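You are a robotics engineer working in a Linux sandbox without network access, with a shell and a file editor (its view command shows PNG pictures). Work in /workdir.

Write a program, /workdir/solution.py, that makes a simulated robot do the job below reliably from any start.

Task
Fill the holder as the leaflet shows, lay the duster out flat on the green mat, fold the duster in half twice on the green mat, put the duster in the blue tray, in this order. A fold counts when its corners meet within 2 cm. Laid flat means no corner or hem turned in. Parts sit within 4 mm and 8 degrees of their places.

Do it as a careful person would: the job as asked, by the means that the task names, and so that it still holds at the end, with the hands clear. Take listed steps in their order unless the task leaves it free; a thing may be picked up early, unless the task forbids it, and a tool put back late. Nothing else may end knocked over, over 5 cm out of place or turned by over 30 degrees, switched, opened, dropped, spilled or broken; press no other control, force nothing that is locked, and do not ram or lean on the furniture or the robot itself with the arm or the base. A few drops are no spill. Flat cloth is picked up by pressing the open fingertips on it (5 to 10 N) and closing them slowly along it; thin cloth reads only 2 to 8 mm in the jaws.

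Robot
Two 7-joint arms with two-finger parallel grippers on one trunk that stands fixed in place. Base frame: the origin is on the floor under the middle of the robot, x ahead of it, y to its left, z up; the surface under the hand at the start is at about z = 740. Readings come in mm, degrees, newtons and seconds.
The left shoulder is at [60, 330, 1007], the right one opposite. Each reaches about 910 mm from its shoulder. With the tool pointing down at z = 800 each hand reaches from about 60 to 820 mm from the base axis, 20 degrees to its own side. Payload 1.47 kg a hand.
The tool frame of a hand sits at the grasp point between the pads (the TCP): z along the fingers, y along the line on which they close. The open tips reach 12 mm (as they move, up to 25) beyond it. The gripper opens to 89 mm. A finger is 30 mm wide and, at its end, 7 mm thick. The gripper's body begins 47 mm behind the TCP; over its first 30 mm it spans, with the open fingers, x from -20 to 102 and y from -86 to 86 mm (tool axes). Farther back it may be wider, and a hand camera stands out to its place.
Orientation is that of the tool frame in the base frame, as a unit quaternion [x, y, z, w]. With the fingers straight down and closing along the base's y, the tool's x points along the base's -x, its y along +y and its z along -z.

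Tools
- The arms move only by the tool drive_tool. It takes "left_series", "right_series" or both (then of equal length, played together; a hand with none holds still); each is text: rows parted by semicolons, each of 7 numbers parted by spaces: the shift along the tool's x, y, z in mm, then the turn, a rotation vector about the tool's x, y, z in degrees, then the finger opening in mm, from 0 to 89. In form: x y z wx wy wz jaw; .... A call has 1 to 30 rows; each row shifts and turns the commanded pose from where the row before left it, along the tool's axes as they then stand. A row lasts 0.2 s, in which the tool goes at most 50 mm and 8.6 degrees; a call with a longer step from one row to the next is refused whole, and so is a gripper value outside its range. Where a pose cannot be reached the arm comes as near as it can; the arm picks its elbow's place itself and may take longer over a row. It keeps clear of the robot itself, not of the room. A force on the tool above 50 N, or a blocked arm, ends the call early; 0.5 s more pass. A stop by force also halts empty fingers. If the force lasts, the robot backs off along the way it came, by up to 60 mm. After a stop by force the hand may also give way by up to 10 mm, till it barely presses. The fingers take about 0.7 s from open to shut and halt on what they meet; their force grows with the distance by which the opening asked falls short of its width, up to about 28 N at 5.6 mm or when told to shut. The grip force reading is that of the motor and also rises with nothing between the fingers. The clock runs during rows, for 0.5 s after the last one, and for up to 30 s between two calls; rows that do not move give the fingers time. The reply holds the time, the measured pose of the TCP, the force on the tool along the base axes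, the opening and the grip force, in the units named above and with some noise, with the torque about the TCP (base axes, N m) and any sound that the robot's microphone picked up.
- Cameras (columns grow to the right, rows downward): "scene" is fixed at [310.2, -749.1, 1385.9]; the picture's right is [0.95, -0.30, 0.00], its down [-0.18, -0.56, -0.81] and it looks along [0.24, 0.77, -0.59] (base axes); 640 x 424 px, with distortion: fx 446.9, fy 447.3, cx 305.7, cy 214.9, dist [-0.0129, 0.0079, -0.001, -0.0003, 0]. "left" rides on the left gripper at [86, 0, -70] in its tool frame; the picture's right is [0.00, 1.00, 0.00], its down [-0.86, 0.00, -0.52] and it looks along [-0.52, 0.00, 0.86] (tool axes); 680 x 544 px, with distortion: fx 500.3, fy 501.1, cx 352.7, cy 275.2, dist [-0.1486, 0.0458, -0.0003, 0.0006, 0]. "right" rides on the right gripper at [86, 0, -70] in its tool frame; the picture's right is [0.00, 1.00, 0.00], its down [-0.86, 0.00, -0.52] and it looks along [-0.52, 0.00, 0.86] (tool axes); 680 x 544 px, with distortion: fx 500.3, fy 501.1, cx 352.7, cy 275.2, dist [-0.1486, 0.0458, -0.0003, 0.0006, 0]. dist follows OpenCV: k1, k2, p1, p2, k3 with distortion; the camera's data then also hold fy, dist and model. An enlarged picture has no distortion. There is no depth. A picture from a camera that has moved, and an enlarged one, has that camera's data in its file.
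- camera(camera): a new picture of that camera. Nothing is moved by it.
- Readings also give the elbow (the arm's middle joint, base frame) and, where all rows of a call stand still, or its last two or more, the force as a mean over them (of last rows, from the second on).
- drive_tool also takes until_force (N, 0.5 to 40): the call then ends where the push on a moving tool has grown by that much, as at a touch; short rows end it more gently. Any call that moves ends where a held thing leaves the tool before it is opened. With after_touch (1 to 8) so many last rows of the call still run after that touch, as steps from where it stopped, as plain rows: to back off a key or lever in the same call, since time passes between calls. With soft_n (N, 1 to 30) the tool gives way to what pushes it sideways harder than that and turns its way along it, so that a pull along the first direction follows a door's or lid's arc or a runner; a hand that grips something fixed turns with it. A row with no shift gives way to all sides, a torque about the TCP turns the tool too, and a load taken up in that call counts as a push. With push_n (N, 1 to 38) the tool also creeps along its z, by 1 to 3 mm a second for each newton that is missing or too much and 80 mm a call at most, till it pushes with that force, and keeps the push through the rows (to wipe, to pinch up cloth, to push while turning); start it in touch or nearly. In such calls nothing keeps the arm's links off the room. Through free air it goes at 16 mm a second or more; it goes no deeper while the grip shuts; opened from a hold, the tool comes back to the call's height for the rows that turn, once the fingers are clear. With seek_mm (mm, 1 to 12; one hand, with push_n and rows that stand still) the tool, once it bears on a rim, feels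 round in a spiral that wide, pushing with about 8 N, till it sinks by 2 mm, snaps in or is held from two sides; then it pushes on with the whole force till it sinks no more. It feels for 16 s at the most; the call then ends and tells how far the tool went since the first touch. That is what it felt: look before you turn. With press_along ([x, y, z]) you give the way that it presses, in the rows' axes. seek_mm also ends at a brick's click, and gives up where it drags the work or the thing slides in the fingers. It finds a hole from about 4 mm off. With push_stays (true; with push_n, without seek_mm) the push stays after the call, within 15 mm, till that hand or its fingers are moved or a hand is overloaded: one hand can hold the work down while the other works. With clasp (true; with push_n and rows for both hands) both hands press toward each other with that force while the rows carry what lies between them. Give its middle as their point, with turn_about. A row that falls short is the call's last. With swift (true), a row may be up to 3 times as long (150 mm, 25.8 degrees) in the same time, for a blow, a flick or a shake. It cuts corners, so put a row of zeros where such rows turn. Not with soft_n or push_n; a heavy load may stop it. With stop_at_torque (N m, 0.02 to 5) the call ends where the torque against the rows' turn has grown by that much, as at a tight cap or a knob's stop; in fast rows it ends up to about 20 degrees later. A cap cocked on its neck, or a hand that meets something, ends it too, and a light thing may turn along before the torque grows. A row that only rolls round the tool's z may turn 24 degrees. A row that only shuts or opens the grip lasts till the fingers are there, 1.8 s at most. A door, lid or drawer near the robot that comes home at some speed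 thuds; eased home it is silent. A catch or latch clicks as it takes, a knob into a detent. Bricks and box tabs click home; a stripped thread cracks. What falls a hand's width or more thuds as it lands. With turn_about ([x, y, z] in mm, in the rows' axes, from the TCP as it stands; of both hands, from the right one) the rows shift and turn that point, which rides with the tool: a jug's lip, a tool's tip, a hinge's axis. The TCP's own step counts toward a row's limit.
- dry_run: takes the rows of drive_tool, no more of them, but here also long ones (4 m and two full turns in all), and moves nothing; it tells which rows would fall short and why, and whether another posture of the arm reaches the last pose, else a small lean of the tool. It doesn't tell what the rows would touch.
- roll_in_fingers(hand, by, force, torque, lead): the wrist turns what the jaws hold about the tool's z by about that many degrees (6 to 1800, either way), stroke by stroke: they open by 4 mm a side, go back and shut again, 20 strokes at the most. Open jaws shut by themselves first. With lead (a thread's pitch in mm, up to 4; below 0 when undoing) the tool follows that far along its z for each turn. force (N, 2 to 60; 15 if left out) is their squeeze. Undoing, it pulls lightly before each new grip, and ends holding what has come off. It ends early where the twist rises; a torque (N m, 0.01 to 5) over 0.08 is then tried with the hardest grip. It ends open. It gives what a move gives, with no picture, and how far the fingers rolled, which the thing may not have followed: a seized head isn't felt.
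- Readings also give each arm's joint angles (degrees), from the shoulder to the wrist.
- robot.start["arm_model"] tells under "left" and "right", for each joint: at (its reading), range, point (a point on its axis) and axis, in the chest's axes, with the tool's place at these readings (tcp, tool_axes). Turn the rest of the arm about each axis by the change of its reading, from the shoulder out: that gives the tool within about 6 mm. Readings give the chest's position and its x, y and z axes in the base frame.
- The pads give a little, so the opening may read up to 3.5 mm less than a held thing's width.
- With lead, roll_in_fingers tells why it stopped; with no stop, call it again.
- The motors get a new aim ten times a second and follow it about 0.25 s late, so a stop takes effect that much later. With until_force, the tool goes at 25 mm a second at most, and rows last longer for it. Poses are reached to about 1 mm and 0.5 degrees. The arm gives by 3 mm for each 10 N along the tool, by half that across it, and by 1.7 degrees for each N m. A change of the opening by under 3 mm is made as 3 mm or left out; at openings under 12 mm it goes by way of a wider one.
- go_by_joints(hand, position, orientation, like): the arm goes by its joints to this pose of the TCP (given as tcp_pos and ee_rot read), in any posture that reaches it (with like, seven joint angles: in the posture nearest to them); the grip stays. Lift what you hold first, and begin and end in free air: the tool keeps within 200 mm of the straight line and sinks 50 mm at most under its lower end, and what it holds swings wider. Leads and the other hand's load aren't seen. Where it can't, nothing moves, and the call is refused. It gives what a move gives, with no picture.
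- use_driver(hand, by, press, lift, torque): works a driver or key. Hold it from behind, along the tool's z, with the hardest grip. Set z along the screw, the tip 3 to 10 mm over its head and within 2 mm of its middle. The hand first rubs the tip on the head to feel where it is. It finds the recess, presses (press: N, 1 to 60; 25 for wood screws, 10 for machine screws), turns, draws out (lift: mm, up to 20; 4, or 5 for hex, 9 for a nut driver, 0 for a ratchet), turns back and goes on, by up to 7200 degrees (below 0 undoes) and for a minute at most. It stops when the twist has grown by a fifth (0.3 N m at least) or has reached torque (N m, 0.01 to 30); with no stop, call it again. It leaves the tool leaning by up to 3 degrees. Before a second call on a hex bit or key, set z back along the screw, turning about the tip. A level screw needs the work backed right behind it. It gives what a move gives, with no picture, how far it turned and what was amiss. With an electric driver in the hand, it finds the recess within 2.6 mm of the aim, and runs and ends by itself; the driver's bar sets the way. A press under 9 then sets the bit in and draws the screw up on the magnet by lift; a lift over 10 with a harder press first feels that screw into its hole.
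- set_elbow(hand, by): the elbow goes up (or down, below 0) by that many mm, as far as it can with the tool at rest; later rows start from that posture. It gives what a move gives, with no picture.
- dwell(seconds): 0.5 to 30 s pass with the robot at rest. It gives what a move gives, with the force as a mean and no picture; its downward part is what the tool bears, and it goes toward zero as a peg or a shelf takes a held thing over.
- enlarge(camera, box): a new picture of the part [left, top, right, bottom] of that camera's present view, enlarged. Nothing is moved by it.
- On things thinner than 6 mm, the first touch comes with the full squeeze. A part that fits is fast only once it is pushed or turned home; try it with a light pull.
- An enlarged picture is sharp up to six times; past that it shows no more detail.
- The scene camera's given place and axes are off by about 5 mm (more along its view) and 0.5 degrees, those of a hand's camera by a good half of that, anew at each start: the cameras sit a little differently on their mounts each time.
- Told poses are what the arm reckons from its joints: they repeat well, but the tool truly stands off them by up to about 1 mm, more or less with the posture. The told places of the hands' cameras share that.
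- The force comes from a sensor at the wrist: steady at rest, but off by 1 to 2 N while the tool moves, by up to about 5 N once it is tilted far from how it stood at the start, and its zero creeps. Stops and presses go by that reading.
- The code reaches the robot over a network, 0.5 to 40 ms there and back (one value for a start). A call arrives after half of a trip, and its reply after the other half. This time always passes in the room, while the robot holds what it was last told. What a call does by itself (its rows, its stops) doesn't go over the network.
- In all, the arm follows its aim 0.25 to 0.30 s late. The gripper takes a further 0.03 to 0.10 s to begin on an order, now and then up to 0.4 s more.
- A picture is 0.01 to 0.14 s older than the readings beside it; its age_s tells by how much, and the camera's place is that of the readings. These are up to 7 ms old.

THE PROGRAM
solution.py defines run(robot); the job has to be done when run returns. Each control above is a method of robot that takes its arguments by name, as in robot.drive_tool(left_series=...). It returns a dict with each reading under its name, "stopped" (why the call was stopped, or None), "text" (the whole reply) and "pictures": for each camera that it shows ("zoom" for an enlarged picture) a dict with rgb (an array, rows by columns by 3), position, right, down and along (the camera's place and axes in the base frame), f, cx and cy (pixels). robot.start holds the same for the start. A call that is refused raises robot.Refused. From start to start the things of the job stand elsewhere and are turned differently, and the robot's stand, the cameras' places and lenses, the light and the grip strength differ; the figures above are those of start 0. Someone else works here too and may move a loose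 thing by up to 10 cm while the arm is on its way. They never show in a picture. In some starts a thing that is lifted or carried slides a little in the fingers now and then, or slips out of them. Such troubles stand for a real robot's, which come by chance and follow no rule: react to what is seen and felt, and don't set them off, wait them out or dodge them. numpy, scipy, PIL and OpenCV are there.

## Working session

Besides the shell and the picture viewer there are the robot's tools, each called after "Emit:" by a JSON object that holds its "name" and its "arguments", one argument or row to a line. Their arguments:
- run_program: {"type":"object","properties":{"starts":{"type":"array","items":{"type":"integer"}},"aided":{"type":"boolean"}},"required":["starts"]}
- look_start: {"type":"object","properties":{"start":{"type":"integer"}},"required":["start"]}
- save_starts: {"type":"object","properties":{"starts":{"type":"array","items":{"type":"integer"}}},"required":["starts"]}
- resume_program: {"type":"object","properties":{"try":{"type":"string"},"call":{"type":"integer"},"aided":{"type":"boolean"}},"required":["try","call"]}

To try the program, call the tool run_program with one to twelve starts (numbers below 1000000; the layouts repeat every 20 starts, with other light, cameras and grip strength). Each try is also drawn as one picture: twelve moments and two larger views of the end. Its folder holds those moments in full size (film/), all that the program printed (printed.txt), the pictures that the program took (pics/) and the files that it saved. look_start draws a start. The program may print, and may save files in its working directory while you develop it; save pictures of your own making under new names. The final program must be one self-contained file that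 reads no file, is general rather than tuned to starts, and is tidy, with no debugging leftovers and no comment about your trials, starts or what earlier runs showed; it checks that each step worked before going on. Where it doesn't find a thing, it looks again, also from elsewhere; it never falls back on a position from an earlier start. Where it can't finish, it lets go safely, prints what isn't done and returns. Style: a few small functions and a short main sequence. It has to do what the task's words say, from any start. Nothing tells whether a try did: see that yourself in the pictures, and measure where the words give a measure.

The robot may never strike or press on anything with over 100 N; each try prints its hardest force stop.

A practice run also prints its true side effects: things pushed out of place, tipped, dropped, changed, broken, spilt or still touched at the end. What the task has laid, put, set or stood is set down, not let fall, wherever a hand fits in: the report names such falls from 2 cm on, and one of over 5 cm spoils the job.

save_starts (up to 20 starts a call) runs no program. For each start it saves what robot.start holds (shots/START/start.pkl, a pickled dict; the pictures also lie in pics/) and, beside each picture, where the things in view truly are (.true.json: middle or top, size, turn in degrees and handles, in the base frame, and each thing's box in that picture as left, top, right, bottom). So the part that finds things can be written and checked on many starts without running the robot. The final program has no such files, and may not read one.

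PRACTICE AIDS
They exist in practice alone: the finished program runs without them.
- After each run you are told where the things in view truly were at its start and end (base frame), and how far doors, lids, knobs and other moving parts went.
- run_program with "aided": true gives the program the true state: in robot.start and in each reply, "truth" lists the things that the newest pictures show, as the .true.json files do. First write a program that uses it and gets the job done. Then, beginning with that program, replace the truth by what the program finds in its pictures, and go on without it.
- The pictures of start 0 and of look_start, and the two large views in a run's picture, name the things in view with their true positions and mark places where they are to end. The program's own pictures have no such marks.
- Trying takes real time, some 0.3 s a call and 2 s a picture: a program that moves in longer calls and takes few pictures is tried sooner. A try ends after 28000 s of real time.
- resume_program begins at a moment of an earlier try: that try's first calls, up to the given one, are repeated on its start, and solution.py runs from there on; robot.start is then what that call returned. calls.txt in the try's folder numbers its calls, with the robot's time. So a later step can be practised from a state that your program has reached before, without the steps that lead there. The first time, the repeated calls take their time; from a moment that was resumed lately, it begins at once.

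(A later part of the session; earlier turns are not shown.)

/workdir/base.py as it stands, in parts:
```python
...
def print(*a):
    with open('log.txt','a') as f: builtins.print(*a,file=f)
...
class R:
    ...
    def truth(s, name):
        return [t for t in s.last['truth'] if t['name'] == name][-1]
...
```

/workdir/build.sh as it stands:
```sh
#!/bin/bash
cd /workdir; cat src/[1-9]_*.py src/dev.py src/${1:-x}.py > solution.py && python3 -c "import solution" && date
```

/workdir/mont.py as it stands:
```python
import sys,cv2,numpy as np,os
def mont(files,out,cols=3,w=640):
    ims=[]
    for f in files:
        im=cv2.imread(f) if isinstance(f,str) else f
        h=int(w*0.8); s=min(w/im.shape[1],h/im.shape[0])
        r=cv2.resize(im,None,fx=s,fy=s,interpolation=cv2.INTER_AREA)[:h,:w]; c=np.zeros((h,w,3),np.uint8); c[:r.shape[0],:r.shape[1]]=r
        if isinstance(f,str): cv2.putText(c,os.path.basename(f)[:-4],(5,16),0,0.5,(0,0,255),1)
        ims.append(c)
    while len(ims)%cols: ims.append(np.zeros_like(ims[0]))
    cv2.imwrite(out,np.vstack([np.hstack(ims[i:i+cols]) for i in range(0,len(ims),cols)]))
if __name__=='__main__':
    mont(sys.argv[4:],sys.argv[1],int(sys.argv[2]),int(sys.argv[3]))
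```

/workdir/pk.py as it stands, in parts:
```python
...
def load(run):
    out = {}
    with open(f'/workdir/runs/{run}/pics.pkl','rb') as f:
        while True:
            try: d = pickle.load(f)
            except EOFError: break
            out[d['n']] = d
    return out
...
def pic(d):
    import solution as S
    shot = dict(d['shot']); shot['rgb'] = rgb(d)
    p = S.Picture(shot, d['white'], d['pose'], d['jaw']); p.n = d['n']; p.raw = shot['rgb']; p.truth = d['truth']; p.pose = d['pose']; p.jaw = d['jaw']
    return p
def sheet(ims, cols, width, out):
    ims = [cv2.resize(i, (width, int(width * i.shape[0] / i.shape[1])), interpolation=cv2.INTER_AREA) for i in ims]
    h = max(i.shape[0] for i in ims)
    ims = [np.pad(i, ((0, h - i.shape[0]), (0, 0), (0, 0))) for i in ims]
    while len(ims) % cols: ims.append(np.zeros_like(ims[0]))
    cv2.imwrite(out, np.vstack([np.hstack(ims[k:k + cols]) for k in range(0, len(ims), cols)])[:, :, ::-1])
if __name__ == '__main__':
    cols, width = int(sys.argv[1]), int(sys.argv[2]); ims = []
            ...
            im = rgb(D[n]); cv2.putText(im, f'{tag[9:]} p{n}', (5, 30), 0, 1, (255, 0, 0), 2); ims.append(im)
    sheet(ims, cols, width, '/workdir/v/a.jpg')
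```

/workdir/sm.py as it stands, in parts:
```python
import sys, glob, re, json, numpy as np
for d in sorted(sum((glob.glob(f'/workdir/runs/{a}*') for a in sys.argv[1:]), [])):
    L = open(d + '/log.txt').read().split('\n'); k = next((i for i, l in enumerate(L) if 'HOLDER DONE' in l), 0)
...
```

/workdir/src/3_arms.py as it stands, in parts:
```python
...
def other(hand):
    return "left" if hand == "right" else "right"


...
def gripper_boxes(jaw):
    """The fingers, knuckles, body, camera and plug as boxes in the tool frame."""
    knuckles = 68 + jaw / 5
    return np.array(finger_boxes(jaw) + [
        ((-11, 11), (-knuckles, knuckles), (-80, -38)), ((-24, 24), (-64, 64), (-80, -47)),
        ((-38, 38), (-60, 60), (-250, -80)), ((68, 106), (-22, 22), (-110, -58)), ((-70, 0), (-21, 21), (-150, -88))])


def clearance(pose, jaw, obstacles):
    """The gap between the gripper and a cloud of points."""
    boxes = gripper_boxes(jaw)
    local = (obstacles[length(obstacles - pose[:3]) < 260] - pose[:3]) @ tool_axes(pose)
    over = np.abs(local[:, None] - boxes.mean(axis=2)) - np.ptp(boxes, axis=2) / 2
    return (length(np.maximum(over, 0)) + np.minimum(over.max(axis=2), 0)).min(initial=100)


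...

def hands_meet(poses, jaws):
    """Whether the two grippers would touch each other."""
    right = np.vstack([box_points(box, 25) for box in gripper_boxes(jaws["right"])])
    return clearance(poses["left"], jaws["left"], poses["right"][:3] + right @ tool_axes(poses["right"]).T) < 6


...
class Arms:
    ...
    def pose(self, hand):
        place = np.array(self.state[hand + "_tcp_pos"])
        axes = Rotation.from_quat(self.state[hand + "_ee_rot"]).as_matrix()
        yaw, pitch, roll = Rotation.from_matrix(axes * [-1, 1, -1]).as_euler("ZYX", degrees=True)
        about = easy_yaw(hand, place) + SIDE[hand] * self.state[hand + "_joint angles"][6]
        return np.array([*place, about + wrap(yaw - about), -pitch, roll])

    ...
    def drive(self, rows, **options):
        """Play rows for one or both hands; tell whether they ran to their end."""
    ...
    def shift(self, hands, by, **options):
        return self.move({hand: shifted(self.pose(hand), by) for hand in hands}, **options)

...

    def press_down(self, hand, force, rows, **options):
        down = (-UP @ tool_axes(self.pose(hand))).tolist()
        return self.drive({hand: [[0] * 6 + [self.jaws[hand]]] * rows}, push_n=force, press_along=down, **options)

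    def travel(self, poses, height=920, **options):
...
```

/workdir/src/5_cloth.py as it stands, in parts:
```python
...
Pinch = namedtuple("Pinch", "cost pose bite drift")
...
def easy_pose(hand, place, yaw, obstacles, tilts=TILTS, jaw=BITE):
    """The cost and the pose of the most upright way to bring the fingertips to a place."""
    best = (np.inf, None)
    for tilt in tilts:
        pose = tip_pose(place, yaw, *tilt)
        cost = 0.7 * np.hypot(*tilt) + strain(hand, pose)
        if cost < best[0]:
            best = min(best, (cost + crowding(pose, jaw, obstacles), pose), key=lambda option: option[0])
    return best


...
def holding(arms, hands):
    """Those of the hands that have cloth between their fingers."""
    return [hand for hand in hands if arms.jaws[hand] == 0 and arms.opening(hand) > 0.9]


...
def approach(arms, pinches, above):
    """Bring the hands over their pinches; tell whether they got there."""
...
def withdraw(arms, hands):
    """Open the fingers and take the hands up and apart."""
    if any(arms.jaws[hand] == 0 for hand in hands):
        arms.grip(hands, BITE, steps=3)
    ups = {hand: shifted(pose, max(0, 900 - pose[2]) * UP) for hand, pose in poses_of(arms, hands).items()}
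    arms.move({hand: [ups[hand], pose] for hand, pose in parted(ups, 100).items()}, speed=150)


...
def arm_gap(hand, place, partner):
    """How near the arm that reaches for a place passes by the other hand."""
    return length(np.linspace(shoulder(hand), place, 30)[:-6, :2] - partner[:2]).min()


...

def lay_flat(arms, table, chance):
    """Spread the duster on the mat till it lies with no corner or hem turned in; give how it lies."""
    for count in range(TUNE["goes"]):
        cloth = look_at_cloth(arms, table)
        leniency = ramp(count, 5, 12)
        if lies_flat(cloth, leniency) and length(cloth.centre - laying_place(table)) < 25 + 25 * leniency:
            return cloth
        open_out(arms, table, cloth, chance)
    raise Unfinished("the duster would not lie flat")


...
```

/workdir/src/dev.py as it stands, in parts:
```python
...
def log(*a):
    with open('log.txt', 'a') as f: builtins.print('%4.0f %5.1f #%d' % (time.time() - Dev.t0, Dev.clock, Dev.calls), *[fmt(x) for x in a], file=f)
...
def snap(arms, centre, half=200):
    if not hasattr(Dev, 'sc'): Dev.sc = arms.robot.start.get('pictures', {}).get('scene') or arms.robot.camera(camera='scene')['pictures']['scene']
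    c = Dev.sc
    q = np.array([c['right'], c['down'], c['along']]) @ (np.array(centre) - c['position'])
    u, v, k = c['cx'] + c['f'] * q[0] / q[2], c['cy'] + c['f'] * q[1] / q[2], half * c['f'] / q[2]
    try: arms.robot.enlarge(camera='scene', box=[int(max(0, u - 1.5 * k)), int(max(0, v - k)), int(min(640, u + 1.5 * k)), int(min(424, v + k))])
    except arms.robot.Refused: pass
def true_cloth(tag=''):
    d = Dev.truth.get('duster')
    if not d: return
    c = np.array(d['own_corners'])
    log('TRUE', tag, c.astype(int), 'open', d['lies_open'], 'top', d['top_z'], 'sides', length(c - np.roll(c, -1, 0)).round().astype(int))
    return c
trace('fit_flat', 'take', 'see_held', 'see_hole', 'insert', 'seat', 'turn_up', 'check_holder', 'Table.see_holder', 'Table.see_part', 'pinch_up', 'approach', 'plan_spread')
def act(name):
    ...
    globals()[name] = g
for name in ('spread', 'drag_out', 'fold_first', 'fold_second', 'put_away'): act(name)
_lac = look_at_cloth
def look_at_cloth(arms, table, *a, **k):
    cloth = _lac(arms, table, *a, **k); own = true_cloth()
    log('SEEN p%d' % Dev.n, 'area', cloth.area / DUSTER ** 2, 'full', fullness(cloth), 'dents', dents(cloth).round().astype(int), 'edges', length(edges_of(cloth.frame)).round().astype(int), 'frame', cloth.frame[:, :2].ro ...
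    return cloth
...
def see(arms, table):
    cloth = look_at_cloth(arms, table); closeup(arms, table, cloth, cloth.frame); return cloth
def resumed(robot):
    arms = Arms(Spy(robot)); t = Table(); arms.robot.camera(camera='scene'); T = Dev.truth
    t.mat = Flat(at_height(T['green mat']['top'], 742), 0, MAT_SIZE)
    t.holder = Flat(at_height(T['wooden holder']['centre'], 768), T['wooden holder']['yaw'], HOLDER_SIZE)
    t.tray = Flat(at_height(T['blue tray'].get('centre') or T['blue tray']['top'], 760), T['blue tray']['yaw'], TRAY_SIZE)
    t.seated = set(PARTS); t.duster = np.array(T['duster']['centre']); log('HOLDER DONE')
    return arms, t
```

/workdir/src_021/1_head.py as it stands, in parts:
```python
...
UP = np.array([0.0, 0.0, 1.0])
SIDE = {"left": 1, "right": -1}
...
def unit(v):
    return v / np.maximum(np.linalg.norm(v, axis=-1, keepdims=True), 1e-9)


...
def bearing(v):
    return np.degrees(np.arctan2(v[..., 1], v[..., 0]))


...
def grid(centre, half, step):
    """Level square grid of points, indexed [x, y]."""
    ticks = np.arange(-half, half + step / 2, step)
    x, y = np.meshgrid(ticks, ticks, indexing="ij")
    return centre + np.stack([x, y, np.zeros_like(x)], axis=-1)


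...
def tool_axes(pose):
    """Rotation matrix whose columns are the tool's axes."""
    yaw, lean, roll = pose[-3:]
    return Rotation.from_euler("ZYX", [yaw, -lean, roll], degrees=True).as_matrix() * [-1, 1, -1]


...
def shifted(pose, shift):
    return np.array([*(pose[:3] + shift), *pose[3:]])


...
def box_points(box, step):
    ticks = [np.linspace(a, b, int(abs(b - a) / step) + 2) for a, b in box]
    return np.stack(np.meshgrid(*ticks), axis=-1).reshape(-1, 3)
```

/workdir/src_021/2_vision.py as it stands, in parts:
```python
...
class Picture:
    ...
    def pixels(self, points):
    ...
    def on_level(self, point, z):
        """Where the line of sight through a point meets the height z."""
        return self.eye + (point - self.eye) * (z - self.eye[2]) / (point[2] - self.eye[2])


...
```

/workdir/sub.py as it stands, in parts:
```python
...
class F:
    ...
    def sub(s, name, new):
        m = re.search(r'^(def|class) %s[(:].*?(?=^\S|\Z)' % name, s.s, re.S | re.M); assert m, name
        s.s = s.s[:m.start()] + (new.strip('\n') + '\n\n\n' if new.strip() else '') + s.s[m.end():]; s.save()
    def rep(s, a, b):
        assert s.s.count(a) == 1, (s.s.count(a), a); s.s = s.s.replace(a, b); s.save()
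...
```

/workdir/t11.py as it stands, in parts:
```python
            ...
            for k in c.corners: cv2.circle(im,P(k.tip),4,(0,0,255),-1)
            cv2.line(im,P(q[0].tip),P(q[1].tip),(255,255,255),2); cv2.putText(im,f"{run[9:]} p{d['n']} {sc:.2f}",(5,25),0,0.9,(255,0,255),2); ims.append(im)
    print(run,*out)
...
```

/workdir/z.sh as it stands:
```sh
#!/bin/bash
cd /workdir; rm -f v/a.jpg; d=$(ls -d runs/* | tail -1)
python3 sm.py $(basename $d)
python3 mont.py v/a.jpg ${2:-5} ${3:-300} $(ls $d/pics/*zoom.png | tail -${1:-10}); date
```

```bash
cd /workdir && cat > ov.py <<'E'
import pk, cv2, sys, numpy as np, solution as S, glob
def top(p, half=210, z=746, c=None):
    d = p.truth.get('duster')
    if c is None: c = np.array([*d['centre'][:2], z]) if d else p.on_level(p.eye + p.axes[2], z) + [55, 0, 0]
    px = p.pixels(S.grid(c, half, half / 200)[::-1, ::-1]).astype(np.float32)
    im = cv2.remap(p.raw, px[..., 0], px[..., 1], cv2.INTER_LINEAR)
    for i, q in enumerate(d['own_corners'] if d else []): cv2.putText(im, str(i), (int(200 - (q[1] - c[1]) * 200 / half) - 6, int(200 - (q[0] - c[0]) * 200 / half) + 6), 0, 0.6, (255, 0, 0) if q[2] < 746 else (0, 0, 255), 2)
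    return im
def views(run):
    D = pk.load(run); t0 = [float(l.split()[1]) for l in open(f'/workdir/runs/{run}/log.txt') if 'HOLDER DONE' in l] or [0]
    return [d for d in D.values() if d['clock'] > t0[0] and d['pose'][2] > 1000]
if __name__ == '__main__':
    ims = []; cols, width = int(sys.argv[1]), int(sys.argv[2]); sl = slice(*[int(x) if x else None for x in (sys.argv[3] + ':').split(':')[:2]])
    for run in sorted(r.split('/')[-1] for a in sys.argv[4:] for r in glob.glob(f'/workdir/runs/{a}*')):
        for d in views(run)[sl]:
            im = top(pk.pic(d)); cv2.putText(im, f"{run[9:]} p{d['n']}", (5, 28), 0, 1.0, (0, 0, 0), 5); cv2.putText(im, f"{run[9:]} p{d['n']}", (5, 28), 0, 1.0, (255, 255, 255), 2); ims.append(im)
    pk.sheet(ims, cols, width, '/workdir/v/a.jpg'); print(len(ims))
E
python3 ov.py 7 240 1:8 008; sed -n '/^def pinch(/,/^def hem_beside/p' src_021/5_cloth.py
```

```text
37
def pinch(arms, poses, inwards, above, jaw=PINCH):
    """Press the open fingertips on the cloth and close them inward; tell whether every hand holds some."""
    if not press_on(arms, poses, above, jaw, 7):
        return False
    slide_fingers(arms, {hand: inwards[hand] * 0.47 * jaw for hand in poses}, 0, 7)
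    arms.move({hand: shifted(arms.pose(hand), 15 * UP + 9 * inwards[hand]) for hand in poses}, speed=60)
    return holds_cloth(arms, poses)


def carry_down(arms, paths, speed):
    """Follow paths that end on the table, on to their end even if the cloth slips from a hand."""
    if not arms.move(paths, speed=speed) and "left the tool" in (arms.state["stopped"] or ""):
        arms.move({hand: path[-1] for hand, path in paths.items()}, speed=speed)


def release(arms, hands, onward=0 * UP, jaw=24, stroke=0):
    """Open the leading finger, smooth the pinched edge onward with the other one, and rise."""
    rows = {}
    for hand in hands:
        axes = tool_axes(arms.pose(hand))
        ahead = np.sign(onward @ axes[:, 1]) * axes[:, 1] * (jaw - arms.opening(hand)) / 8
        step = (ahead + UP * max(0, -2 * ahead[2])) @ axes
        rows[hand] = [[*step, 0, 0, 0, width] for width in np.linspace(arms.opening(hand), jaw, 5)[1:]]
    arms.drive(rows)
    arms.shift(hands, onward * stroke, speed=50, jaw=jaw)
    arms.shift(hands, 60 * UP, speed=100)


# ---------------------------------------------------------------- laying the duster flat

def laying_place(table):
    """The middle of the free square, as much on the mat as can be, where the duster is to lie."""
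    edge = box_points(((-DUSTER / 2, DUSTER / 2),) * 2 + ((0, 0),), 15)
    shifts = grid(np.zeros(3), 90, 5).reshape(-1, 3)
    places = table.mat.centre + shifts
    holder, tray = (outside(flat, places[:, None] + edge).min(axis=1) for flat in (table.holder, table.tray))
    off_mat = np.maximum(np.abs(shifts) - (MAT_SIZE[0] - DUSTER) / 2 + 5, 0)
    cost = (0.2 * length(shifts) + off_mat.sum(axis=1) + 4 * np.maximum(off_mat[:, 0] - 12, 0)
            + 0.5 * np.maximum(65 - holder, 0) + 6 * np.maximum(14 - holder, 0)
            + 0.5 * np.maximum(40 - tray, 0) + 4 * np.maximum(16 - tray, 0))
    return at_height(places[np.argmin(cost)], CLOTH_Z)


def drag_out(arms, table, corner):
    """Lift the duster by one corner and trail it across the mat."""
    obstacles, place = table.obstacles(), laying_place(table)
    inward = heading(corner.inward)
    plans = []
    for (hand, side), flip, turn in product(SIDE.items(), (0, 180), (0, -30, 30)):
        cost, grasp = easy_pose(hand, corner.tip + 14 * inward, corner.inward + flip + turn, obstacles, LEANS)
        way = [at_height(corner.tip, 960)] + [place + [-20, side * y, z] for y, z in ((-130, 330), (110, 40), (130, 25))]
        costs, path = zip(*(easy_pose(hand, point, 180, obstacles) for point in way))
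        plans.append((cost + max(costs) + abs(turn) / 3 - 10 * side, hand, grasp, path))
    cost, hand, grasp, path = min(plans, key=lambda plan: plan[0])
    if cost > 170:
        return False
    if pinch(arms, {hand: grasp}, {hand: inward}, 50):
        carry_down(arms, {hand: [shifted(grasp, 130 * UP), *path]}, 130)
        table.duster = place
    release(arms, [hand])
    return True


def plan_spread(table, corners):
    """The cost, the grasps, their inward directions and the later yaws of the best way to take two corners."""
    obstacles, place = table.obstacles(), laying_place(table)
    plans = []
    for pair in permutations(corners):
        apart = pair[0].tip - pair[1].tip
        if apart[1] < -0.2 * length(apart):
            continue
        options = []
        for (hand, side), corner in zip(SIDE.items(), pair):
            options.append([])
            line = bearing(-side * apart)
            point = corner.tip + 8 * heading(corner.inward) + 9 * heading(line)
            for flip, turn in product((0, 180), (0, -25, 25, -50, 50)):
                taking, grasp = easy_pose(hand, point, line + flip + turn, obstacles, LEANS)
                putting, end = easy_pose(hand, place + [100, side * 120, 0], flip + turn - side * 90, obstacles)
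                options[-1].append((taking + putting + abs(turn) / 2 + turn_cost(hand, [grasp, end]), grasp, end))
        for left, right in product(*(sorted(option, key=lambda entry: entry[0])[:4] for option in options)):
            cost = left[0] + right[0] + jostle(left[1], right[1]) + jostle(left[2], right[2])
            details = (left[1], right[1]), [heading(corner.inward) for corner in pair], (left[2][3], right[2][3])
            plans.append((cost, *(dict(zip(SIDE, both)) for both in details)))
    return min(plans, key=lambda plan: plan[0])


def plan_landing(table, yaws, width):
    """The poses, a width apart at the far side of the laying place, in which to let go of the hem."""
    obstacles, place = table.obstacles(), laying_place(table)
    ahead = DUSTER / 2 - (18 if width < 1.05 * DUSTER else 55)
    plans = []
    for back, aside in product((0, 12, 25, 50, 90), (0, -15, 15, -40, 40, 90)):
        ends = {hand: easy_pose(hand, place + [ahead - back + 28, aside + side * width / 2, 0], yaws[hand], obstacles)
                for hand, side in SIDE.items()}
        cost = sum(end[0] + crowding(shifted(end[1], [-28, 0, 0]), 0, obstacles) for end in ends.values())
        cost += 3 * back + 1.5 * abs(aside) + jostle(ends["left"][1], ends["right"][1])
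        plans.append((cost, {hand: shifted(end[1], [-28, 0, 0]) for hand, end in ends.items()}))
    return min(plans, key=lambda plan: plan[0])[1]


def span(arms):
    return length(fingertips(arms.pose("left")) - fingertips(arms.pose("right")))


def part_hands(arms, by, **options):
    return arms.move({hand: shifted(arms.pose(hand), [0, side * by / 2, 0]) for hand, side in SIDE.items()}, **options)


def spread(arms, table, corners):
    """Lift the duster by two places on its hem, pull it taut and trail it onto the mat; tell whether that was tried."""
    cost, grasps, inwards, yaws = plan_spread(table, corners)
    if cost > 190:
        return False
    obstacles, place = table.obstacles(), laying_place(table)

    def abreast(x, z, width):
        return {hand: easy_pose(hand, place + [x, side * width / 2, z], yaws[hand], obstacles)[1]
                for hand, side in SIDE.items()}

    if not pinch(arms, grasps, inwards, 35):
        release(arms, SIDE)
        return True
    arms.shift(SIDE, 130 * UP, speed=130)
    arms.move(abreast(-DUSTER / 2 - 50, DUSTER + 20, span(arms) - 6), speed=130, settle=2)
    if holds_cloth(arms, SIDE):
        part_hands(arms, 1.45 * DUSTER - span(arms), speed=9, until_force=2)
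        part_hands(arms, -4)
    starts, ends = abreast(-DUSTER / 2 - 35, DUSTER - 30, span(arms)), plan_landing(table, yaws, span(arms))
    carry_down(arms, {hand: [starts[hand], shifted(ends[hand], [-40, 0, 25]), ends[hand]] for hand in SIDE}, 110)
    release(arms, SIDE, heading(0), 28, 18)
    table.duster = place
    return True


def hem_beside(cloth, corner, distance):
```

View /workdir/v/a.jpg

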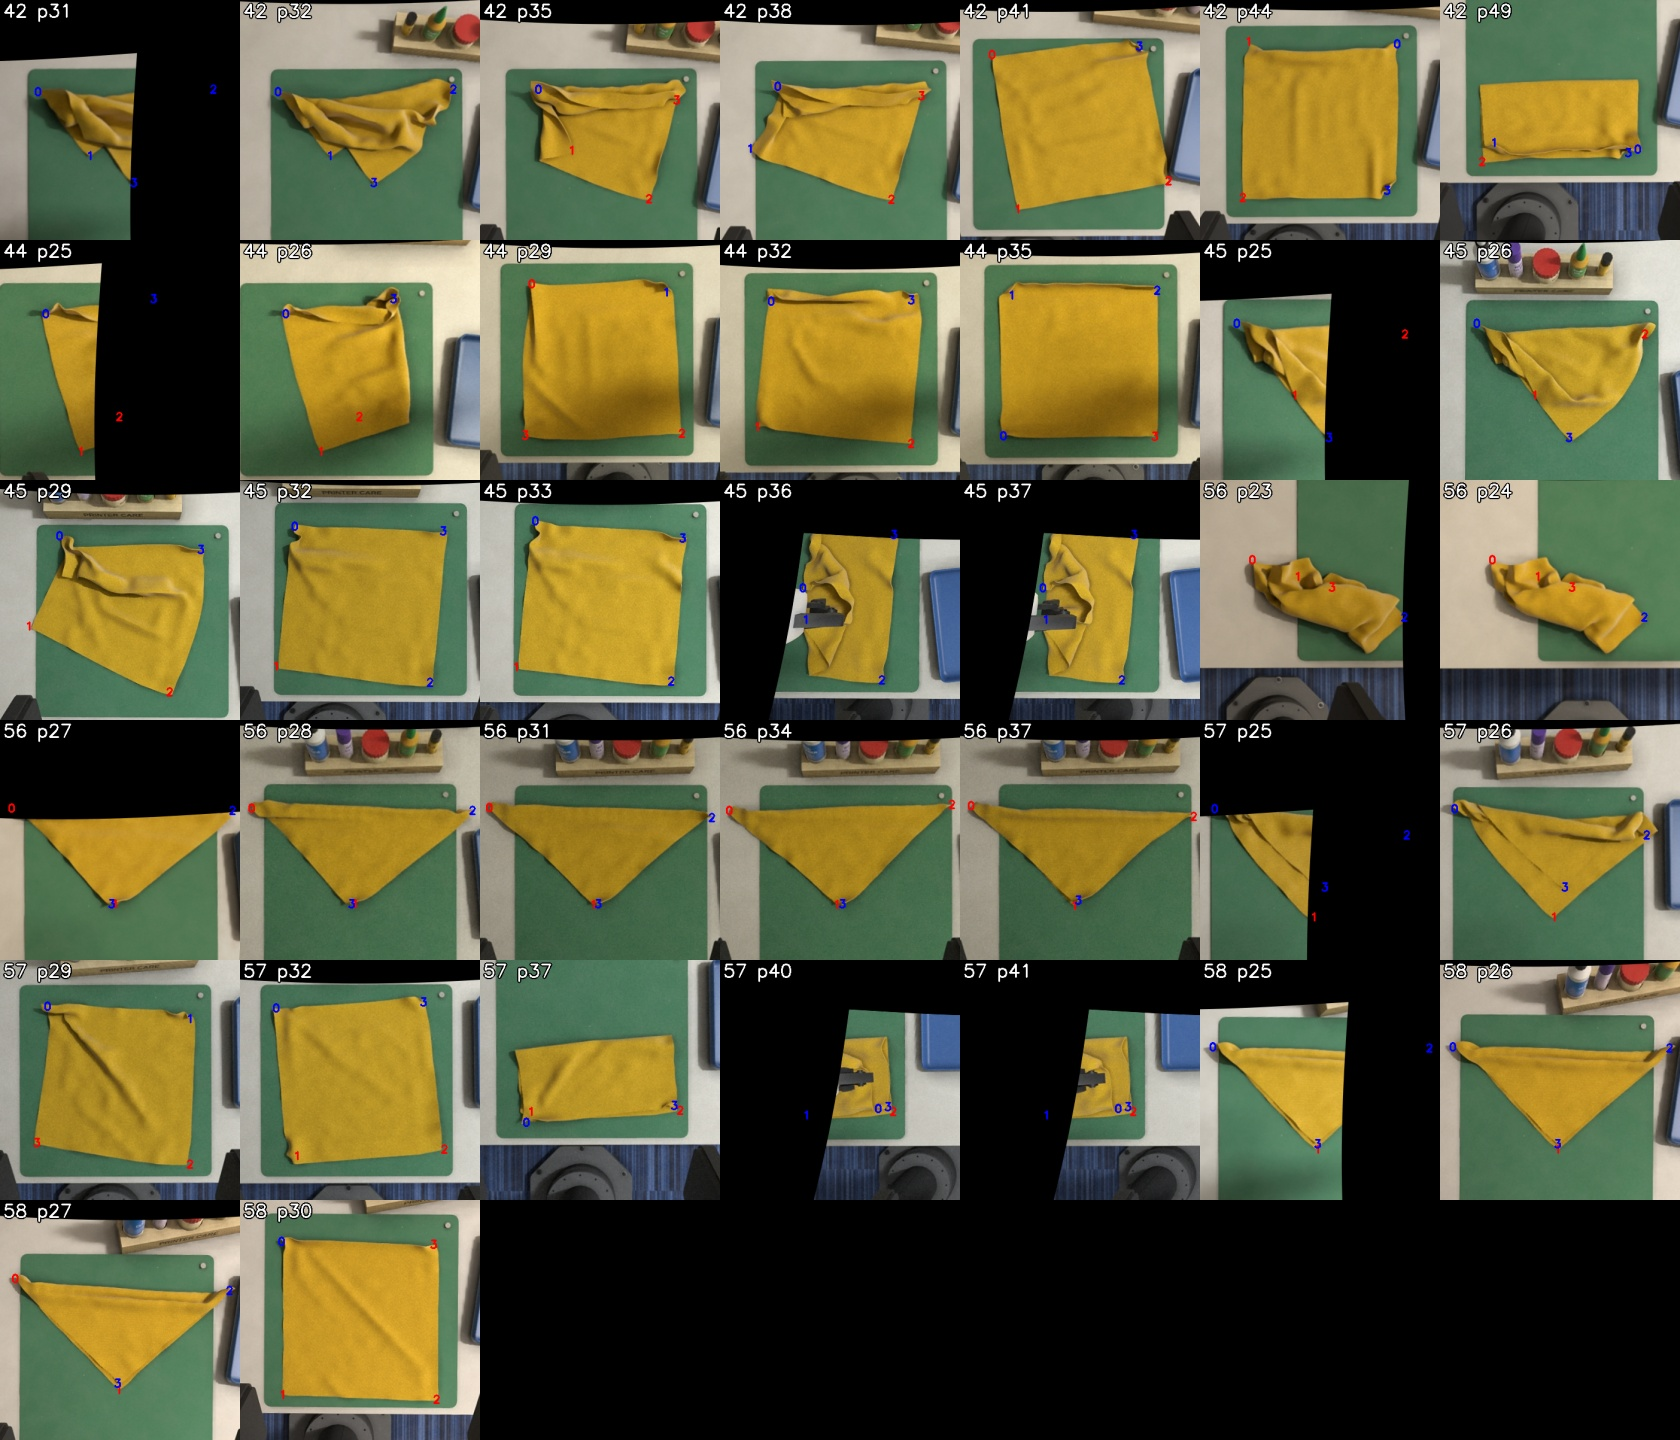

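```bash
cd /workdir && cat sub.py && python3 - <<'E'
from sub import F
f=F('3_arms.py')
f.sub('hands_meet','''def gripper_points(pose, jaw):
    return pose[:3] + np.vstack([box_points(box, 25) for box in gripper_boxes(jaw)]) @ tool_axes(pose).T


def hands_meet(poses, jaws):
    """Whether the two grippers would touch each other."""
    return clearance(poses["left"], jaws["left"], gripper_points(poses["right"], jaws["right"])) < 6
''')
f.rep('''    def press_down(self, hand, force, rows, **options):
        down = (-UP @ tool_axes(self.pose(hand))).tolist()
        return self.drive({hand: [[0] * 6 + [self.jaws[hand]]] * rows}, push_n=force, press_along=down, **options)
''','''    def press_down(self, hand, force, rows, stroke=0 * UP, **options):
        """Press with a force for some rows, and go along a stroke meanwhile."""
        axes = tool_axes(self.pose(hand))
        row = [*stroke @ axes / rows, 0, 0, 0, self.jaws[hand]]
        return self.drive({hand: [row] * rows}, push_n=force, press_along=(-UP @ axes).tolist(), **options)
''')
f=F('5_cloth.py')
f.rep('''def lay_flat(arms''','''def plan_wipe(table, cloth, hand, start, end):
    """The cost and the first poses for one hand to wipe from start to end while the other holds the duster down."""
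    obstacles, outward, helper = table.obstacles(), unit(end - start), other(hand)
    cost, last = min((easy_pose(hand, end, bearing(outward) + flip, obstacles, jaw=0) for flip in (-90, 90)), key=lambda plan: plan[0])
    first, pin = shifted(last, start - end), cloth.centre - 55 * outward
    crowd = np.vstack([obstacles, gripper_points(shifted(first, -25 * outward), 0)])
    pinning, hold = min((easy_pose(helper, pin, yaw, crowd, jaw=0) for yaw in (180, 90 * SIDE[helper])), key=lambda plan: plan[0])
    gap = min(arm_gap(hand, start, pin), arm_gap(helper, pin, start))
    return cost + pinning + 2 * max(0, 170 - gap), {hand: first, helper: hold}


def wipe(arms, table, cloth, spot, reach):
    """Hold the duster down with one hand and wipe it outward with the other, from a reach inside a spot on its hem."""
    outward = unit(spot - cloth.centre)
    start, end = spot - reach * outward, spot + 8 * outward
    plans = {hand: plan_wipe(table, cloth, hand, start, end) for hand in SIDE}
    hand = min(plans, key=lambda hand: plans[hand][0])
    cost, poses = plans[hand]
    if cost < 200 and approach(arms, {hand: Pinch(0, pose, 0, None) for hand, pose in poses.items()}, 12):
        arms.shift(SIDE, -25 * UP, speed=25, until_force=3)
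        arms.press_down(other(hand), 14, 5, push_stays=True)
        arms.press_down(hand, 3, 4)
        arms.press_down(hand, 3, 10, end - start)
    withdraw(arms, SIDE)


def lay_flat(arms''')
f.rep('''    if any(arms.jaws[hand] == 0 for hand in hands):
        arms.grip''','''    if holding(arms, hands):
        arms.grip''')
f.rep('''    best = (np.inf, None)
''','''    best = (np.inf, None)
''')
f=F('dev.py'); f.rep("'plan_spread')","'plan_spread', 'plan_wipe')"); f.rep("('spread', 'drag_out',","('spread', 'wipe', 'drag_out',")
E
cat > src/y.py <<'E'
def run(robot):
    arms, table = resumed(robot)
    try:
        cloth = see(arms, table)
        for spot in cloth.frame: wipe(arms, table, cloth, spot, 75)
        cloth = see(arms, table)
    except Exception:
        import traceback; log(traceback.format_exc()[-600:])
    log('DONE')
E
./build.sh y; grep -n "press_down" src/4_holder.py; for r in 008_start44 008_start57 008_start42 008_start45; do echo $r; grep camera runs/$r/calls.txt | awk '{printf "%d:%s ", NR, $1}' | tail -c 200; echo; done; head -3 runs/008_start44/calls.txt | cut -c1-150
```

```text
import re
class F:
    def __init__(s, p): s.p = '/workdir/src/' + p; s.s = open(s.p).read()
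    def sub(s, name, new):
        m = re.search(r'^(def|class) %s[(:].*?(?=^\S|\Z)' % name, s.s, re.S | re.M); assert m, name
        s.s = s.s[:m.start()] + (new.strip('\n') + '\n\n\n' if new.strip() else '') + s.s[m.end():]; s.save()
    def rep(s, a, b):
        assert s.s.count(a) == 1, (s.s.count(a), a); s.s = s.s.replace(a, b); s.save()
    def save(s): open(s.p, 'w').write(s.s)
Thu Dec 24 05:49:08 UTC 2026
269:            arms.press_down(hand, 4, 6)
008_start44
:39 13:41 14:48 15:52 16:54 17:61 18:65 19:67 20:75 21:76 22:78 23:84 24:85 25:95 26:97 27:103 28:104 29:114 30:120 31:121 32:131 33:137 34:138 35:148 36:154 37:155 38:157 39:158 40:162 41:171 42:173 
008_start57
39 12:43 13:45 14:56 15:60 16:62 17:69 18:73 19:75 20:86 21:87 22:89 23:95 24:96 25:108 26:110 27:116 28:117 29:127 30:133 31:134 32:144 33:150 34:151 35:153 36:154 37:158 38:164 39:166 40:170 41:172 
008_start42
115 25:117 26:128 27:129 28:131 29:137 30:138 31:149 32:151 33:157 34:158 35:168 36:174 37:175 38:185 39:191 40:192 41:202 42:208 43:209 44:219 45:225 46:226 47:228 48:229 49:233 50:239 51:241 52:245 
008_start45
:13 7:15 8:22 9:26 10:28 11:36 12:40 13:42 14:49 15:53 16:55 17:70 18:74 19:76 20:84 21:85 22:87 23:93 24:94 25:105 26:107 27:113 28:114 29:124 30:130 31:131 32:141 33:150 34:156 35:158 36:162 37:164 
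1 1.1 s dwell
2 7.0 s drive_tool
3 7.1 s camera
```

Emit:
{"name": "resume_program", "arguments": {
  "try": "008_start44",
  "call": 148,
  "aided": true
}}

```text
start 44: the program ran to its end; ended at 335 s after 38 calls; force stops 0; side effects: none; picture: runs/023_start44/film.png
truly, at the start (base frame, mm): wooden holder middle [714.0, -63.0, 753.0], turned -91.0 degrees; spray bottle middle [408.0, -44.0, 799.0], turned 8.0 degrees; glue stick middle [516.0, -1.0, 786.0], turned 122.0 degrees; grease pot middle [472.0, 84.0, 766.0], turned 133.0 degrees; oil bottle middle [512.0, -69.0, 791.0], turned 103.0 degrees; nozzle tube middle [342.0, 30.0, 774.0], turned -104.0 degrees; duster middle [462.0, 377.0, 758.0], its own corners [[560.0, 432.0, 741.0], [527.0, 371.0, 775.0], [385.0, 333.0, 741.0], [382.0, 424.0, 755.0]], 23% lying open; green mat top [447.0, 52.0, 742.0], turned -90.0 degrees; blue tray top [418.0, -242.0, 744.0], turned -96.0 degrees; blue tray middle [418.0, -242.0, 751.0], turned -96.0 degrees; leaflet middle [868.0, 36.0, 873.0], turned -89.0 degrees
truly, at the end (base frame, mm): wooden holder middle [714.0, -63.0, 753.0], turned -91.0 degrees; nozzle tube middle [711.0, -160.0, 781.0], turned -71.0 degrees; duster middle [470.0, 68.0, 744.0], its own corners [[339.0, 208.0, 747.0], [600.0, 185.0, 761.0], [592.0, -73.0, 757.0], [347.0, -64.0, 743.0]], 88% lying open; green mat top [447.0, 52.0, 742.0], turned -90.0 degrees; blue tray top [418.0, -242.0, 744.0], turned -96.0 degrees; blue tray middle [418.0, -242.0, 751.0], turned -96.0 degrees; teal t-shirt middle [504.0, -709.0, 775.0], its own corners (two of the hem, then the upper outer ends) [[424.0, -704.0, 742.0], [499.0, -686.0, 741.0], [521.0, -807.0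, 741.0], [444.0, -636.0, 743.0]], the middle of its top edge [596.0, -761.0, 742.0], 17% lying open
```

```bash
cd /workdir && ./z.sh 2 2 700; d=$(ls -d runs/* | tail -1); grep -E "mv|plan_wipe" $d/log.txt | cut -c1-170 | head -30
```

```text
== 023_start44 holder 473 269.0 #2 pokes 0 seats 0 ups 0 stops 0 notes 0; end 585 334.5 #38
#4 p1 a.02/.95 f.95 d[21,6,6,4] e[273,277,265,280] own-frame[[-22,-24,16],[3,-6,5],[1,6,0],[-8,0,13]] 
>wipe >wipe >wipe >wipe #37 p2 a.95/.88 f.89 d[6,10,1,1] e[278,275,251,267] own-frame[[-8,-11,18],[8,-5,4],[0,-2,0],[-6,-2,14]]
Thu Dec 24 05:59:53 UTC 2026
 474 270.0 #3   mv l [355.7,54.2,1105.6,-179.8,-31.1,0.2] F [0.5,0.5,-0.3] w 88.40 q [15,-37,30,132,-4,57,46]
 474 270.0 #3   mv r [430.3,-399.7,1059.9,-179.7,-14.8,0.1] F [0.1,0.6,0.0] w 88.90 q [-79,-52,44,132,45,81,-49]
 477 270.0 #5 plan_wipe (arr(1061, 3) [446.7,56.6,746.0] 73424.00 (([575.3,-78.4,746.0] 135.75 102.10 [[-2.6,257.7,0.0],[-260.9,4.6,0.0]]) ([316.1,190.5,746.0] -45.27 109
 477 270.0 #5 plan_wipe (arr(1061, 3) [446.7,56.6,746.0] 73424.00 (([575.3,-78.4,746.0] 135.75 102.10 [[-2.6,257.7,0.0],[-260.9,4.6,0.0]]) ([316.1,190.5,746.0] -45.27 109
 480 273.9 #6   mv l [566.1,179.9,900.1,135.7,-0.1,-0.1] F [0.1,-0.2,0.0] w 0.00 q [14,15,2,110,-1,56,-27]
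 480 273.9 #6   mv r [373.1,-19.3,899.8,179.9,-0.2,-0.1] F [-0.1,0.2,-0.2] w 0.00 q [-57,-73,76,123,68,92,-3]
 482 276.0 #7   mv l [532.8,144.9,782.0,135.7,-0.1,-0.1] F [0.0,-0.4,-0.3] w 0.00 q [18,23,4,120,-3,37,-21]
 482 276.0 #7   mv r [407.7,16.9,782.6,-179.7,0.3,0.1] F [-0.2,0.0,-0.1] w 0.00 q [-66,-79,92,117,81,83,-2]
 486 277.7 #8   mv l [531.8,145.4,767.4,135.7,-0.1,-0.1] F [0.3,-0.1,1.0] w 0.00 q [18,25,4,120,-3,35,-21] until_force
 486 277.7 #8   mv r [408.5,17.2,768.1,-179.7,0.3,0.1] F [-0.4,-0.1,0.4] w 0.00 q [-66,-80,94,117,82,82,-2] until_force
 486 277.7 #8   mv touch
 489 279.2 #9   mv r [408.9,17.7,767.8,-179.7,-0.0,0.0] F [-3.3,-1.8,14.3] w 0.00 q [-66,-80,94,117,83,82,-2] push_n press_along push_stays
 493 280.6 #10   mv l [532.2,144.8,767.4,135.7,-0.1,-0.0] F [-0.1,0.4,3.8] w 0.00 q [18,25,4,120,-3,35,-21] push_n press_along
 501 283.1 #11   mv l [588.8,202.7,767.4,135.8,0.1,0.4] F [-3.8,-3.9,3.8] w 0.00 q [11,31,3,110,-2,39,-30] push_n press_along
 506 285.9 #12   mv l [624.7,239.9,899.1,136.0,-0.0,0.1] F [0.1,-0.4,-0.2] w 0.00 q [7,23,2,98,-1,59,-34]
 506 285.9 #12   mv r [373.6,-18.0,892.6,-179.7,0.5,0.1] F [0.1,0.2,-0.3] w 0.00 q [-57,-72,77,123,68,91,-3]
 506 285.9 #12 plan_wipe (arr(1061, 3) [446.7,56.6,746.0] 73424.00 (([575.3,-78.4,746.0] 135.75 102.10 [[-2.6,257.7,0.0],[-260.9,4.6,0.0]]) ([316.1,190.5,746.0] -45.27 10
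 506 285.9 #12 plan_wipe (arr(1061, 3) [446.7,56.6,746.0] 73424.00 (([575.3,-78.4,746.0] 135.75 102.10 [[-2.6,257.7,0.0],[-260.9,4.6,0.0]]) ([316.1,190.5,746.0] -45.27 10
 509 289.1 #13   mv l [332.4,172.2,900.0,-135.7,-0.1,-15.4] F [0.3,0.5,-0.4] w 0.00 q [22,-13,10,140,-2,67,77]
 509 289.1 #13   mv r [526.5,-24.2,900.9,180.0,14.6,-15.1] F [0.0,-0.1,-0.2] w 0.00 q [-102,-61,95,91,74,102,-7]
 510 290.6 #14   mv l [369.3,135.9,784.3,-135.8,0.3,-14.8] F [0.2,0.1,0.0] w 0.00 q [22,10,11,137,-6,48,83]
 510 290.6 #14   mv r [491.2,10.0,785.5,179.9,15.1,-15.2] F [-0.1,0.0,-0.1] w 0.00 q [-95,-68,103,100,83,92,-9]
 513 292.4 #15   mv l [369.8,135.2,768.0,-135.7,0.3,-14.8] F [0.1,0.2,1.0] w 0.00 q [22,13,11,137,-7,45,84] until_force
 513 292.4 #15   mv r [491.1,10.3,770.0,179.9,15.0,-15.2] F [-0.1,-0.3,0.7] w 0.00 q [-96,-70,104,100,84,91,-10] until_force
 513 292.4 #15   mv touch
 516 293.9 #16   mv r [491.5,10.6,769.7,180.0,15.0,-15.0] F [-5.0,-1.2,13.3] w 0.00 q [-96,-70,104,99,84,91,-9] push_n press_along push_stays
 519 295.3 #17   mv l [369.6,135.2,767.8,-135.7,0.3,-14.6] F [0.9,0.5,4.1] w 0.00 q [22,12,11,137,-7,45,84] push_n press_along
 525 297.8 #18   mv l [311.4,194.8,767.8,-135.7,0.3,-14.6] F [1.7,-1.5,3.1] w 0.00 q [20,0,10,154,-6,40,79] push_n press_along
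 528 299.9 #19   mv l [276.1,230.0,898.5,-135.6,0.4,-14.7] F [0.4,0.1,-0.1] w 0.00 q [20,-30,8,155,-1,69,71]
 528 299.9 #19   mv r [526.3,-26.0,892.3,179.9,15.2,-14.8] F [0.0,-0.4,-0.2] w 0.00 q [-102,-61,96,91,73,101,-7]
```

View /workdir/v/a.jpg

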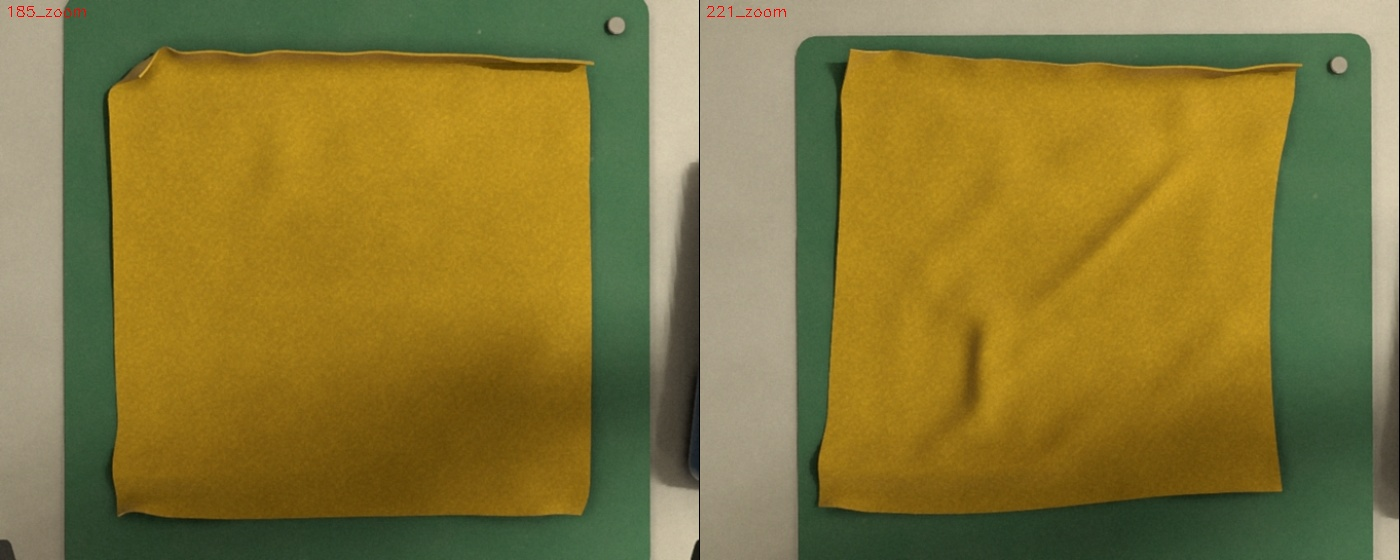

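```bash
cd /workdir && sed -i "s/'plan_spread', 'plan_wipe')/)/" src/dev.py && cat > src/y.py <<'E'
def run(robot):
    arms, table = resumed(robot)
    try:
        cloth = look_at_cloth(arms, table)
        spot = cloth.frame[3]; outward = unit(spot - cloth.centre)
        start, end = spot - 55 * outward, spot + 20 * outward
        hand = 'right'; cost, poses = plan_wipe(table, cloth, hand, start, end)
        approach(arms, {hand: Pinch(0, pose, 0, None) for hand, pose in poses.items()}, 12)
        arms.shift(SIDE, -25 * UP, speed=25, until_force=3)
        arms.press_down(other(hand), 14, 5, push_stays=True)
        arms.press_down(hand, 3, 4)
        arms.shift([hand], 2 * UP, settle=2)
        def s(): snap(arms, spot, 55); arms.robot.camera(camera='scene'); true_cloth()
        s()
        for k in range(5):
            arms.shift([hand], (end - start) / 5, speed=40); s()
        withdraw(arms, SIDE); s()
        arms.robot.dwell(seconds=10); s()
        cloth = see(arms, table)
    except Exception:
        import traceback; log(traceback.format_exc()[-600:])
    log('DONE')
E
./build.sh y
```

```text
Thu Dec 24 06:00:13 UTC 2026
```

Emit:
{"name": "resume_program", "arguments": {
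  "try": "008_start44",
  "call": 148,
  "aided": true
}}

```text
start 44: the program ran to its end; ended at 310 s after 39 calls; force stops 0; side effects: none; picture: runs/024_start44/film.png
truly, at the start (base frame, mm): wooden holder middle [714.0, -63.0, 753.0], turned -91.0 degrees; spray bottle middle [408.0, -44.0, 799.0], turned 8.0 degrees; glue stick middle [516.0, -1.0, 786.0], turned 122.0 degrees; grease pot middle [472.0, 84.0, 766.0], turned 133.0 degrees; oil bottle middle [512.0, -69.0, 791.0], turned 103.0 degrees; nozzle tube middle [342.0, 30.0, 774.0], turned -104.0 degrees; duster middle [462.0, 377.0, 758.0], its own corners [[560.0, 432.0, 741.0], [527.0, 371.0, 775.0], [385.0, 333.0, 741.0], [382.0, 424.0, 755.0]], 23% lying open; green mat top [447.0, 52.0, 742.0], turned -90.0 degrees; blue tray top [418.0, -242.0, 744.0], turned -96.0 degrees; blue tray middle [418.0, -242.0, 751.0], turned -96.0 degrees; leaflet middle [868.0, 36.0, 873.0], turned -89.0 degrees
truly, at the end (base frame, mm): wooden holder middle [714.0, -63.0, 753.0], turned -91.0 degrees; nozzle tube middle [711.0, -160.0, 781.0], turned -71.0 degrees; duster middle [455.0, 50.0, 744.0], its own corners [[320.0, 186.0, 747.0], [567.0, 160.0, 759.0], [591.0, -88.0, 753.0], [327.0, -81.0, 743.0]], 92% lying open; green mat top [447.0, 52.0, 742.0], turned -90.0 degrees; blue tray top [418.0, -242.0, 744.0], turned -96.0 degrees; blue tray middle [418.0, -242.0, 751.0], turned -96.0 degrees; teal t-shirt middle [504.0, -709.0, 775.0], its own corners (two of the hem, then the upper outer ends) [[424.0, -704.0, 742.0], [499.0, -686.0, 741.0], [521.0, -807.0, 741.0], [444.0, -636.0, 743.0]], the middle of its top edge [596.0, -761.0, 742.0], 17% lying open
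```

```bash
cd /workdir && ./z.sh 9 3 500; d=$(ls -d runs/* | tail -1); grep -E "mv r|TRUE" $d/log.txt | cut -c1-130 | sed 's/ w .*//' | tail -24
```

```text
== 024_start44 holder 2 269.0 #2 pokes 0 seats 0 ups 0 stops 0 notes 0; end 75 309.4 #39
#4 p1 a.02/.95 f.95 d[21,7,6,4] e[273,278,265,279] own-frame[[-22,-24,16],[4,-6,5],[0,6,0],[-9,0,13]] 
#38 p2 a.99/.92 f.94 d[18,8,5,1] e[270,278,269,274] own-frame[[-19,-24,16],[3,-7,4],[0,4,0],[-5,2,10]]
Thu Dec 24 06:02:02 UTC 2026
   3 270.0 #3   mv r [431.0,-400.0,1060.0,-179.9,-14.8,0.1] F [0.0,0.6,-0.1]
   4 270.0 #4 TRUE  [[315,189,748],[562,174,759],[570,-81,756],[314,-77,743]] open 0.95 top 759.00 sides [248,255,256,266]
   7 273.6 #5   mv r [573.8,-78.1,900.9,-136.2,0.1,-0.0] F [0.0,0.1,-0.3]
   9 275.8 #6   mv r [541.7,-40.3,781.9,-136.0,-0.3,-0.0] F [0.1,-0.1,-0.3]
  12 277.4 #7   mv r [542.6,-40.2,767.9,-136.0,-0.1,0.0] F [-0.4,-0.2,0.6]
  19 280.3 #9   mv r [541.7,-39.8,767.7,-136.0,-0.3,-0.0] F [-1.3,-0.3,3.8]
  22 281.4 #10   mv r [541.5,-39.9,768.0,-136.0,-0.3,-0.0] F [-0.1,0.1,0.3]
  25 281.4 #13 TRUE  [[316,189,748],[562,174,759],[570,-81,756],[314,-77,743]] open 0.95 top 759.00 sides [247,255,256,266]
  28 282.6 #14   mv r [551.9,-51.1,768.6,-136.0,-0.1,0.0] F [0.1,0.3,0.0]
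  30 282.6 #16 TRUE  [[316,189,748],[562,174,759],[570,-82,757],[314,-77,743]] open 0.95 top 759.00 sides [247,256,256,266]
  32 283.6 #17   mv r [561.9,-61.5,768.4,-136.0,-0.1,0.0] F [-0.3,0.1,0.0]
  34 283.6 #19 TRUE  [[316,188,748],[563,170,759],[576,-86,757],[317,-78,743]] open 0.96 top 759.00 sides [248,256,260,266]
  36 284.6 #20   mv r [572.2,-72.5,768.4,-136.0,-0.1,0.0] F [-0.4,0.5,-0.2]
  38 284.6 #22 TRUE  [[317,188,748],[564,169,759],[595,-88,744],[318,-78,743]] open 0.98 top 759.00 sides [248,259,277,266]
  43 286.5 #23   mv r [583.4,-83.5,768.3,-136.0,-0.3,-0.0] F [0.0,0.6,1.3]
  45 286.5 #25 TRUE  [[318,188,747],[566,166,759],[595,-87,743],[322,-80,743]] open 0.95 top 759.00 sides [249,255,273,268]
  48 287.5 #26   mv r [593.7,-94.5,768.0,-136.0,-0.1,-0.1] F [-1.4,1.5,2.4]
  49 287.5 #28 TRUE  [[320,186,747],[567,160,759],[603,-96,742],[327,-81,743]] open 0.94 top 759.00 sides [249,259,276,267]
  53 289.8 #29   mv r [628.3,-130.5,899.7,-136.0,-0.1,0.0] F [0.2,-0.1,-0.1]
  55 289.8 #31 TRUE  [[320,186,747],[567,160,759],[591,-88,753],[327,-81,743]] open 0.92 top 759.00 sides [249,249,264,267]
  65 300.4 #34 TRUE  [[320,186,747],[567,160,759],[591,-88,753],[327,-81,743]] open 0.92 top 759.00 sides [249,249,264,267]
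  68 303.8 #35   mv r [429.2,-399.5,1060.0,179.7,-14.9,-0.1] F [0.3,0.5,-0.1]
  72 309.4 #37   mv r [429.7,-399.1,1060.8,180.0,-15.1,-0.1] F [0.3,0.4,-0.1]
  73 309.4 #38 TRUE  [[320,186,747],[567,160,759],[591,-88,753],[327,-81,743]] open 0.92 top 759.00 sides [249,249,264,267]
```

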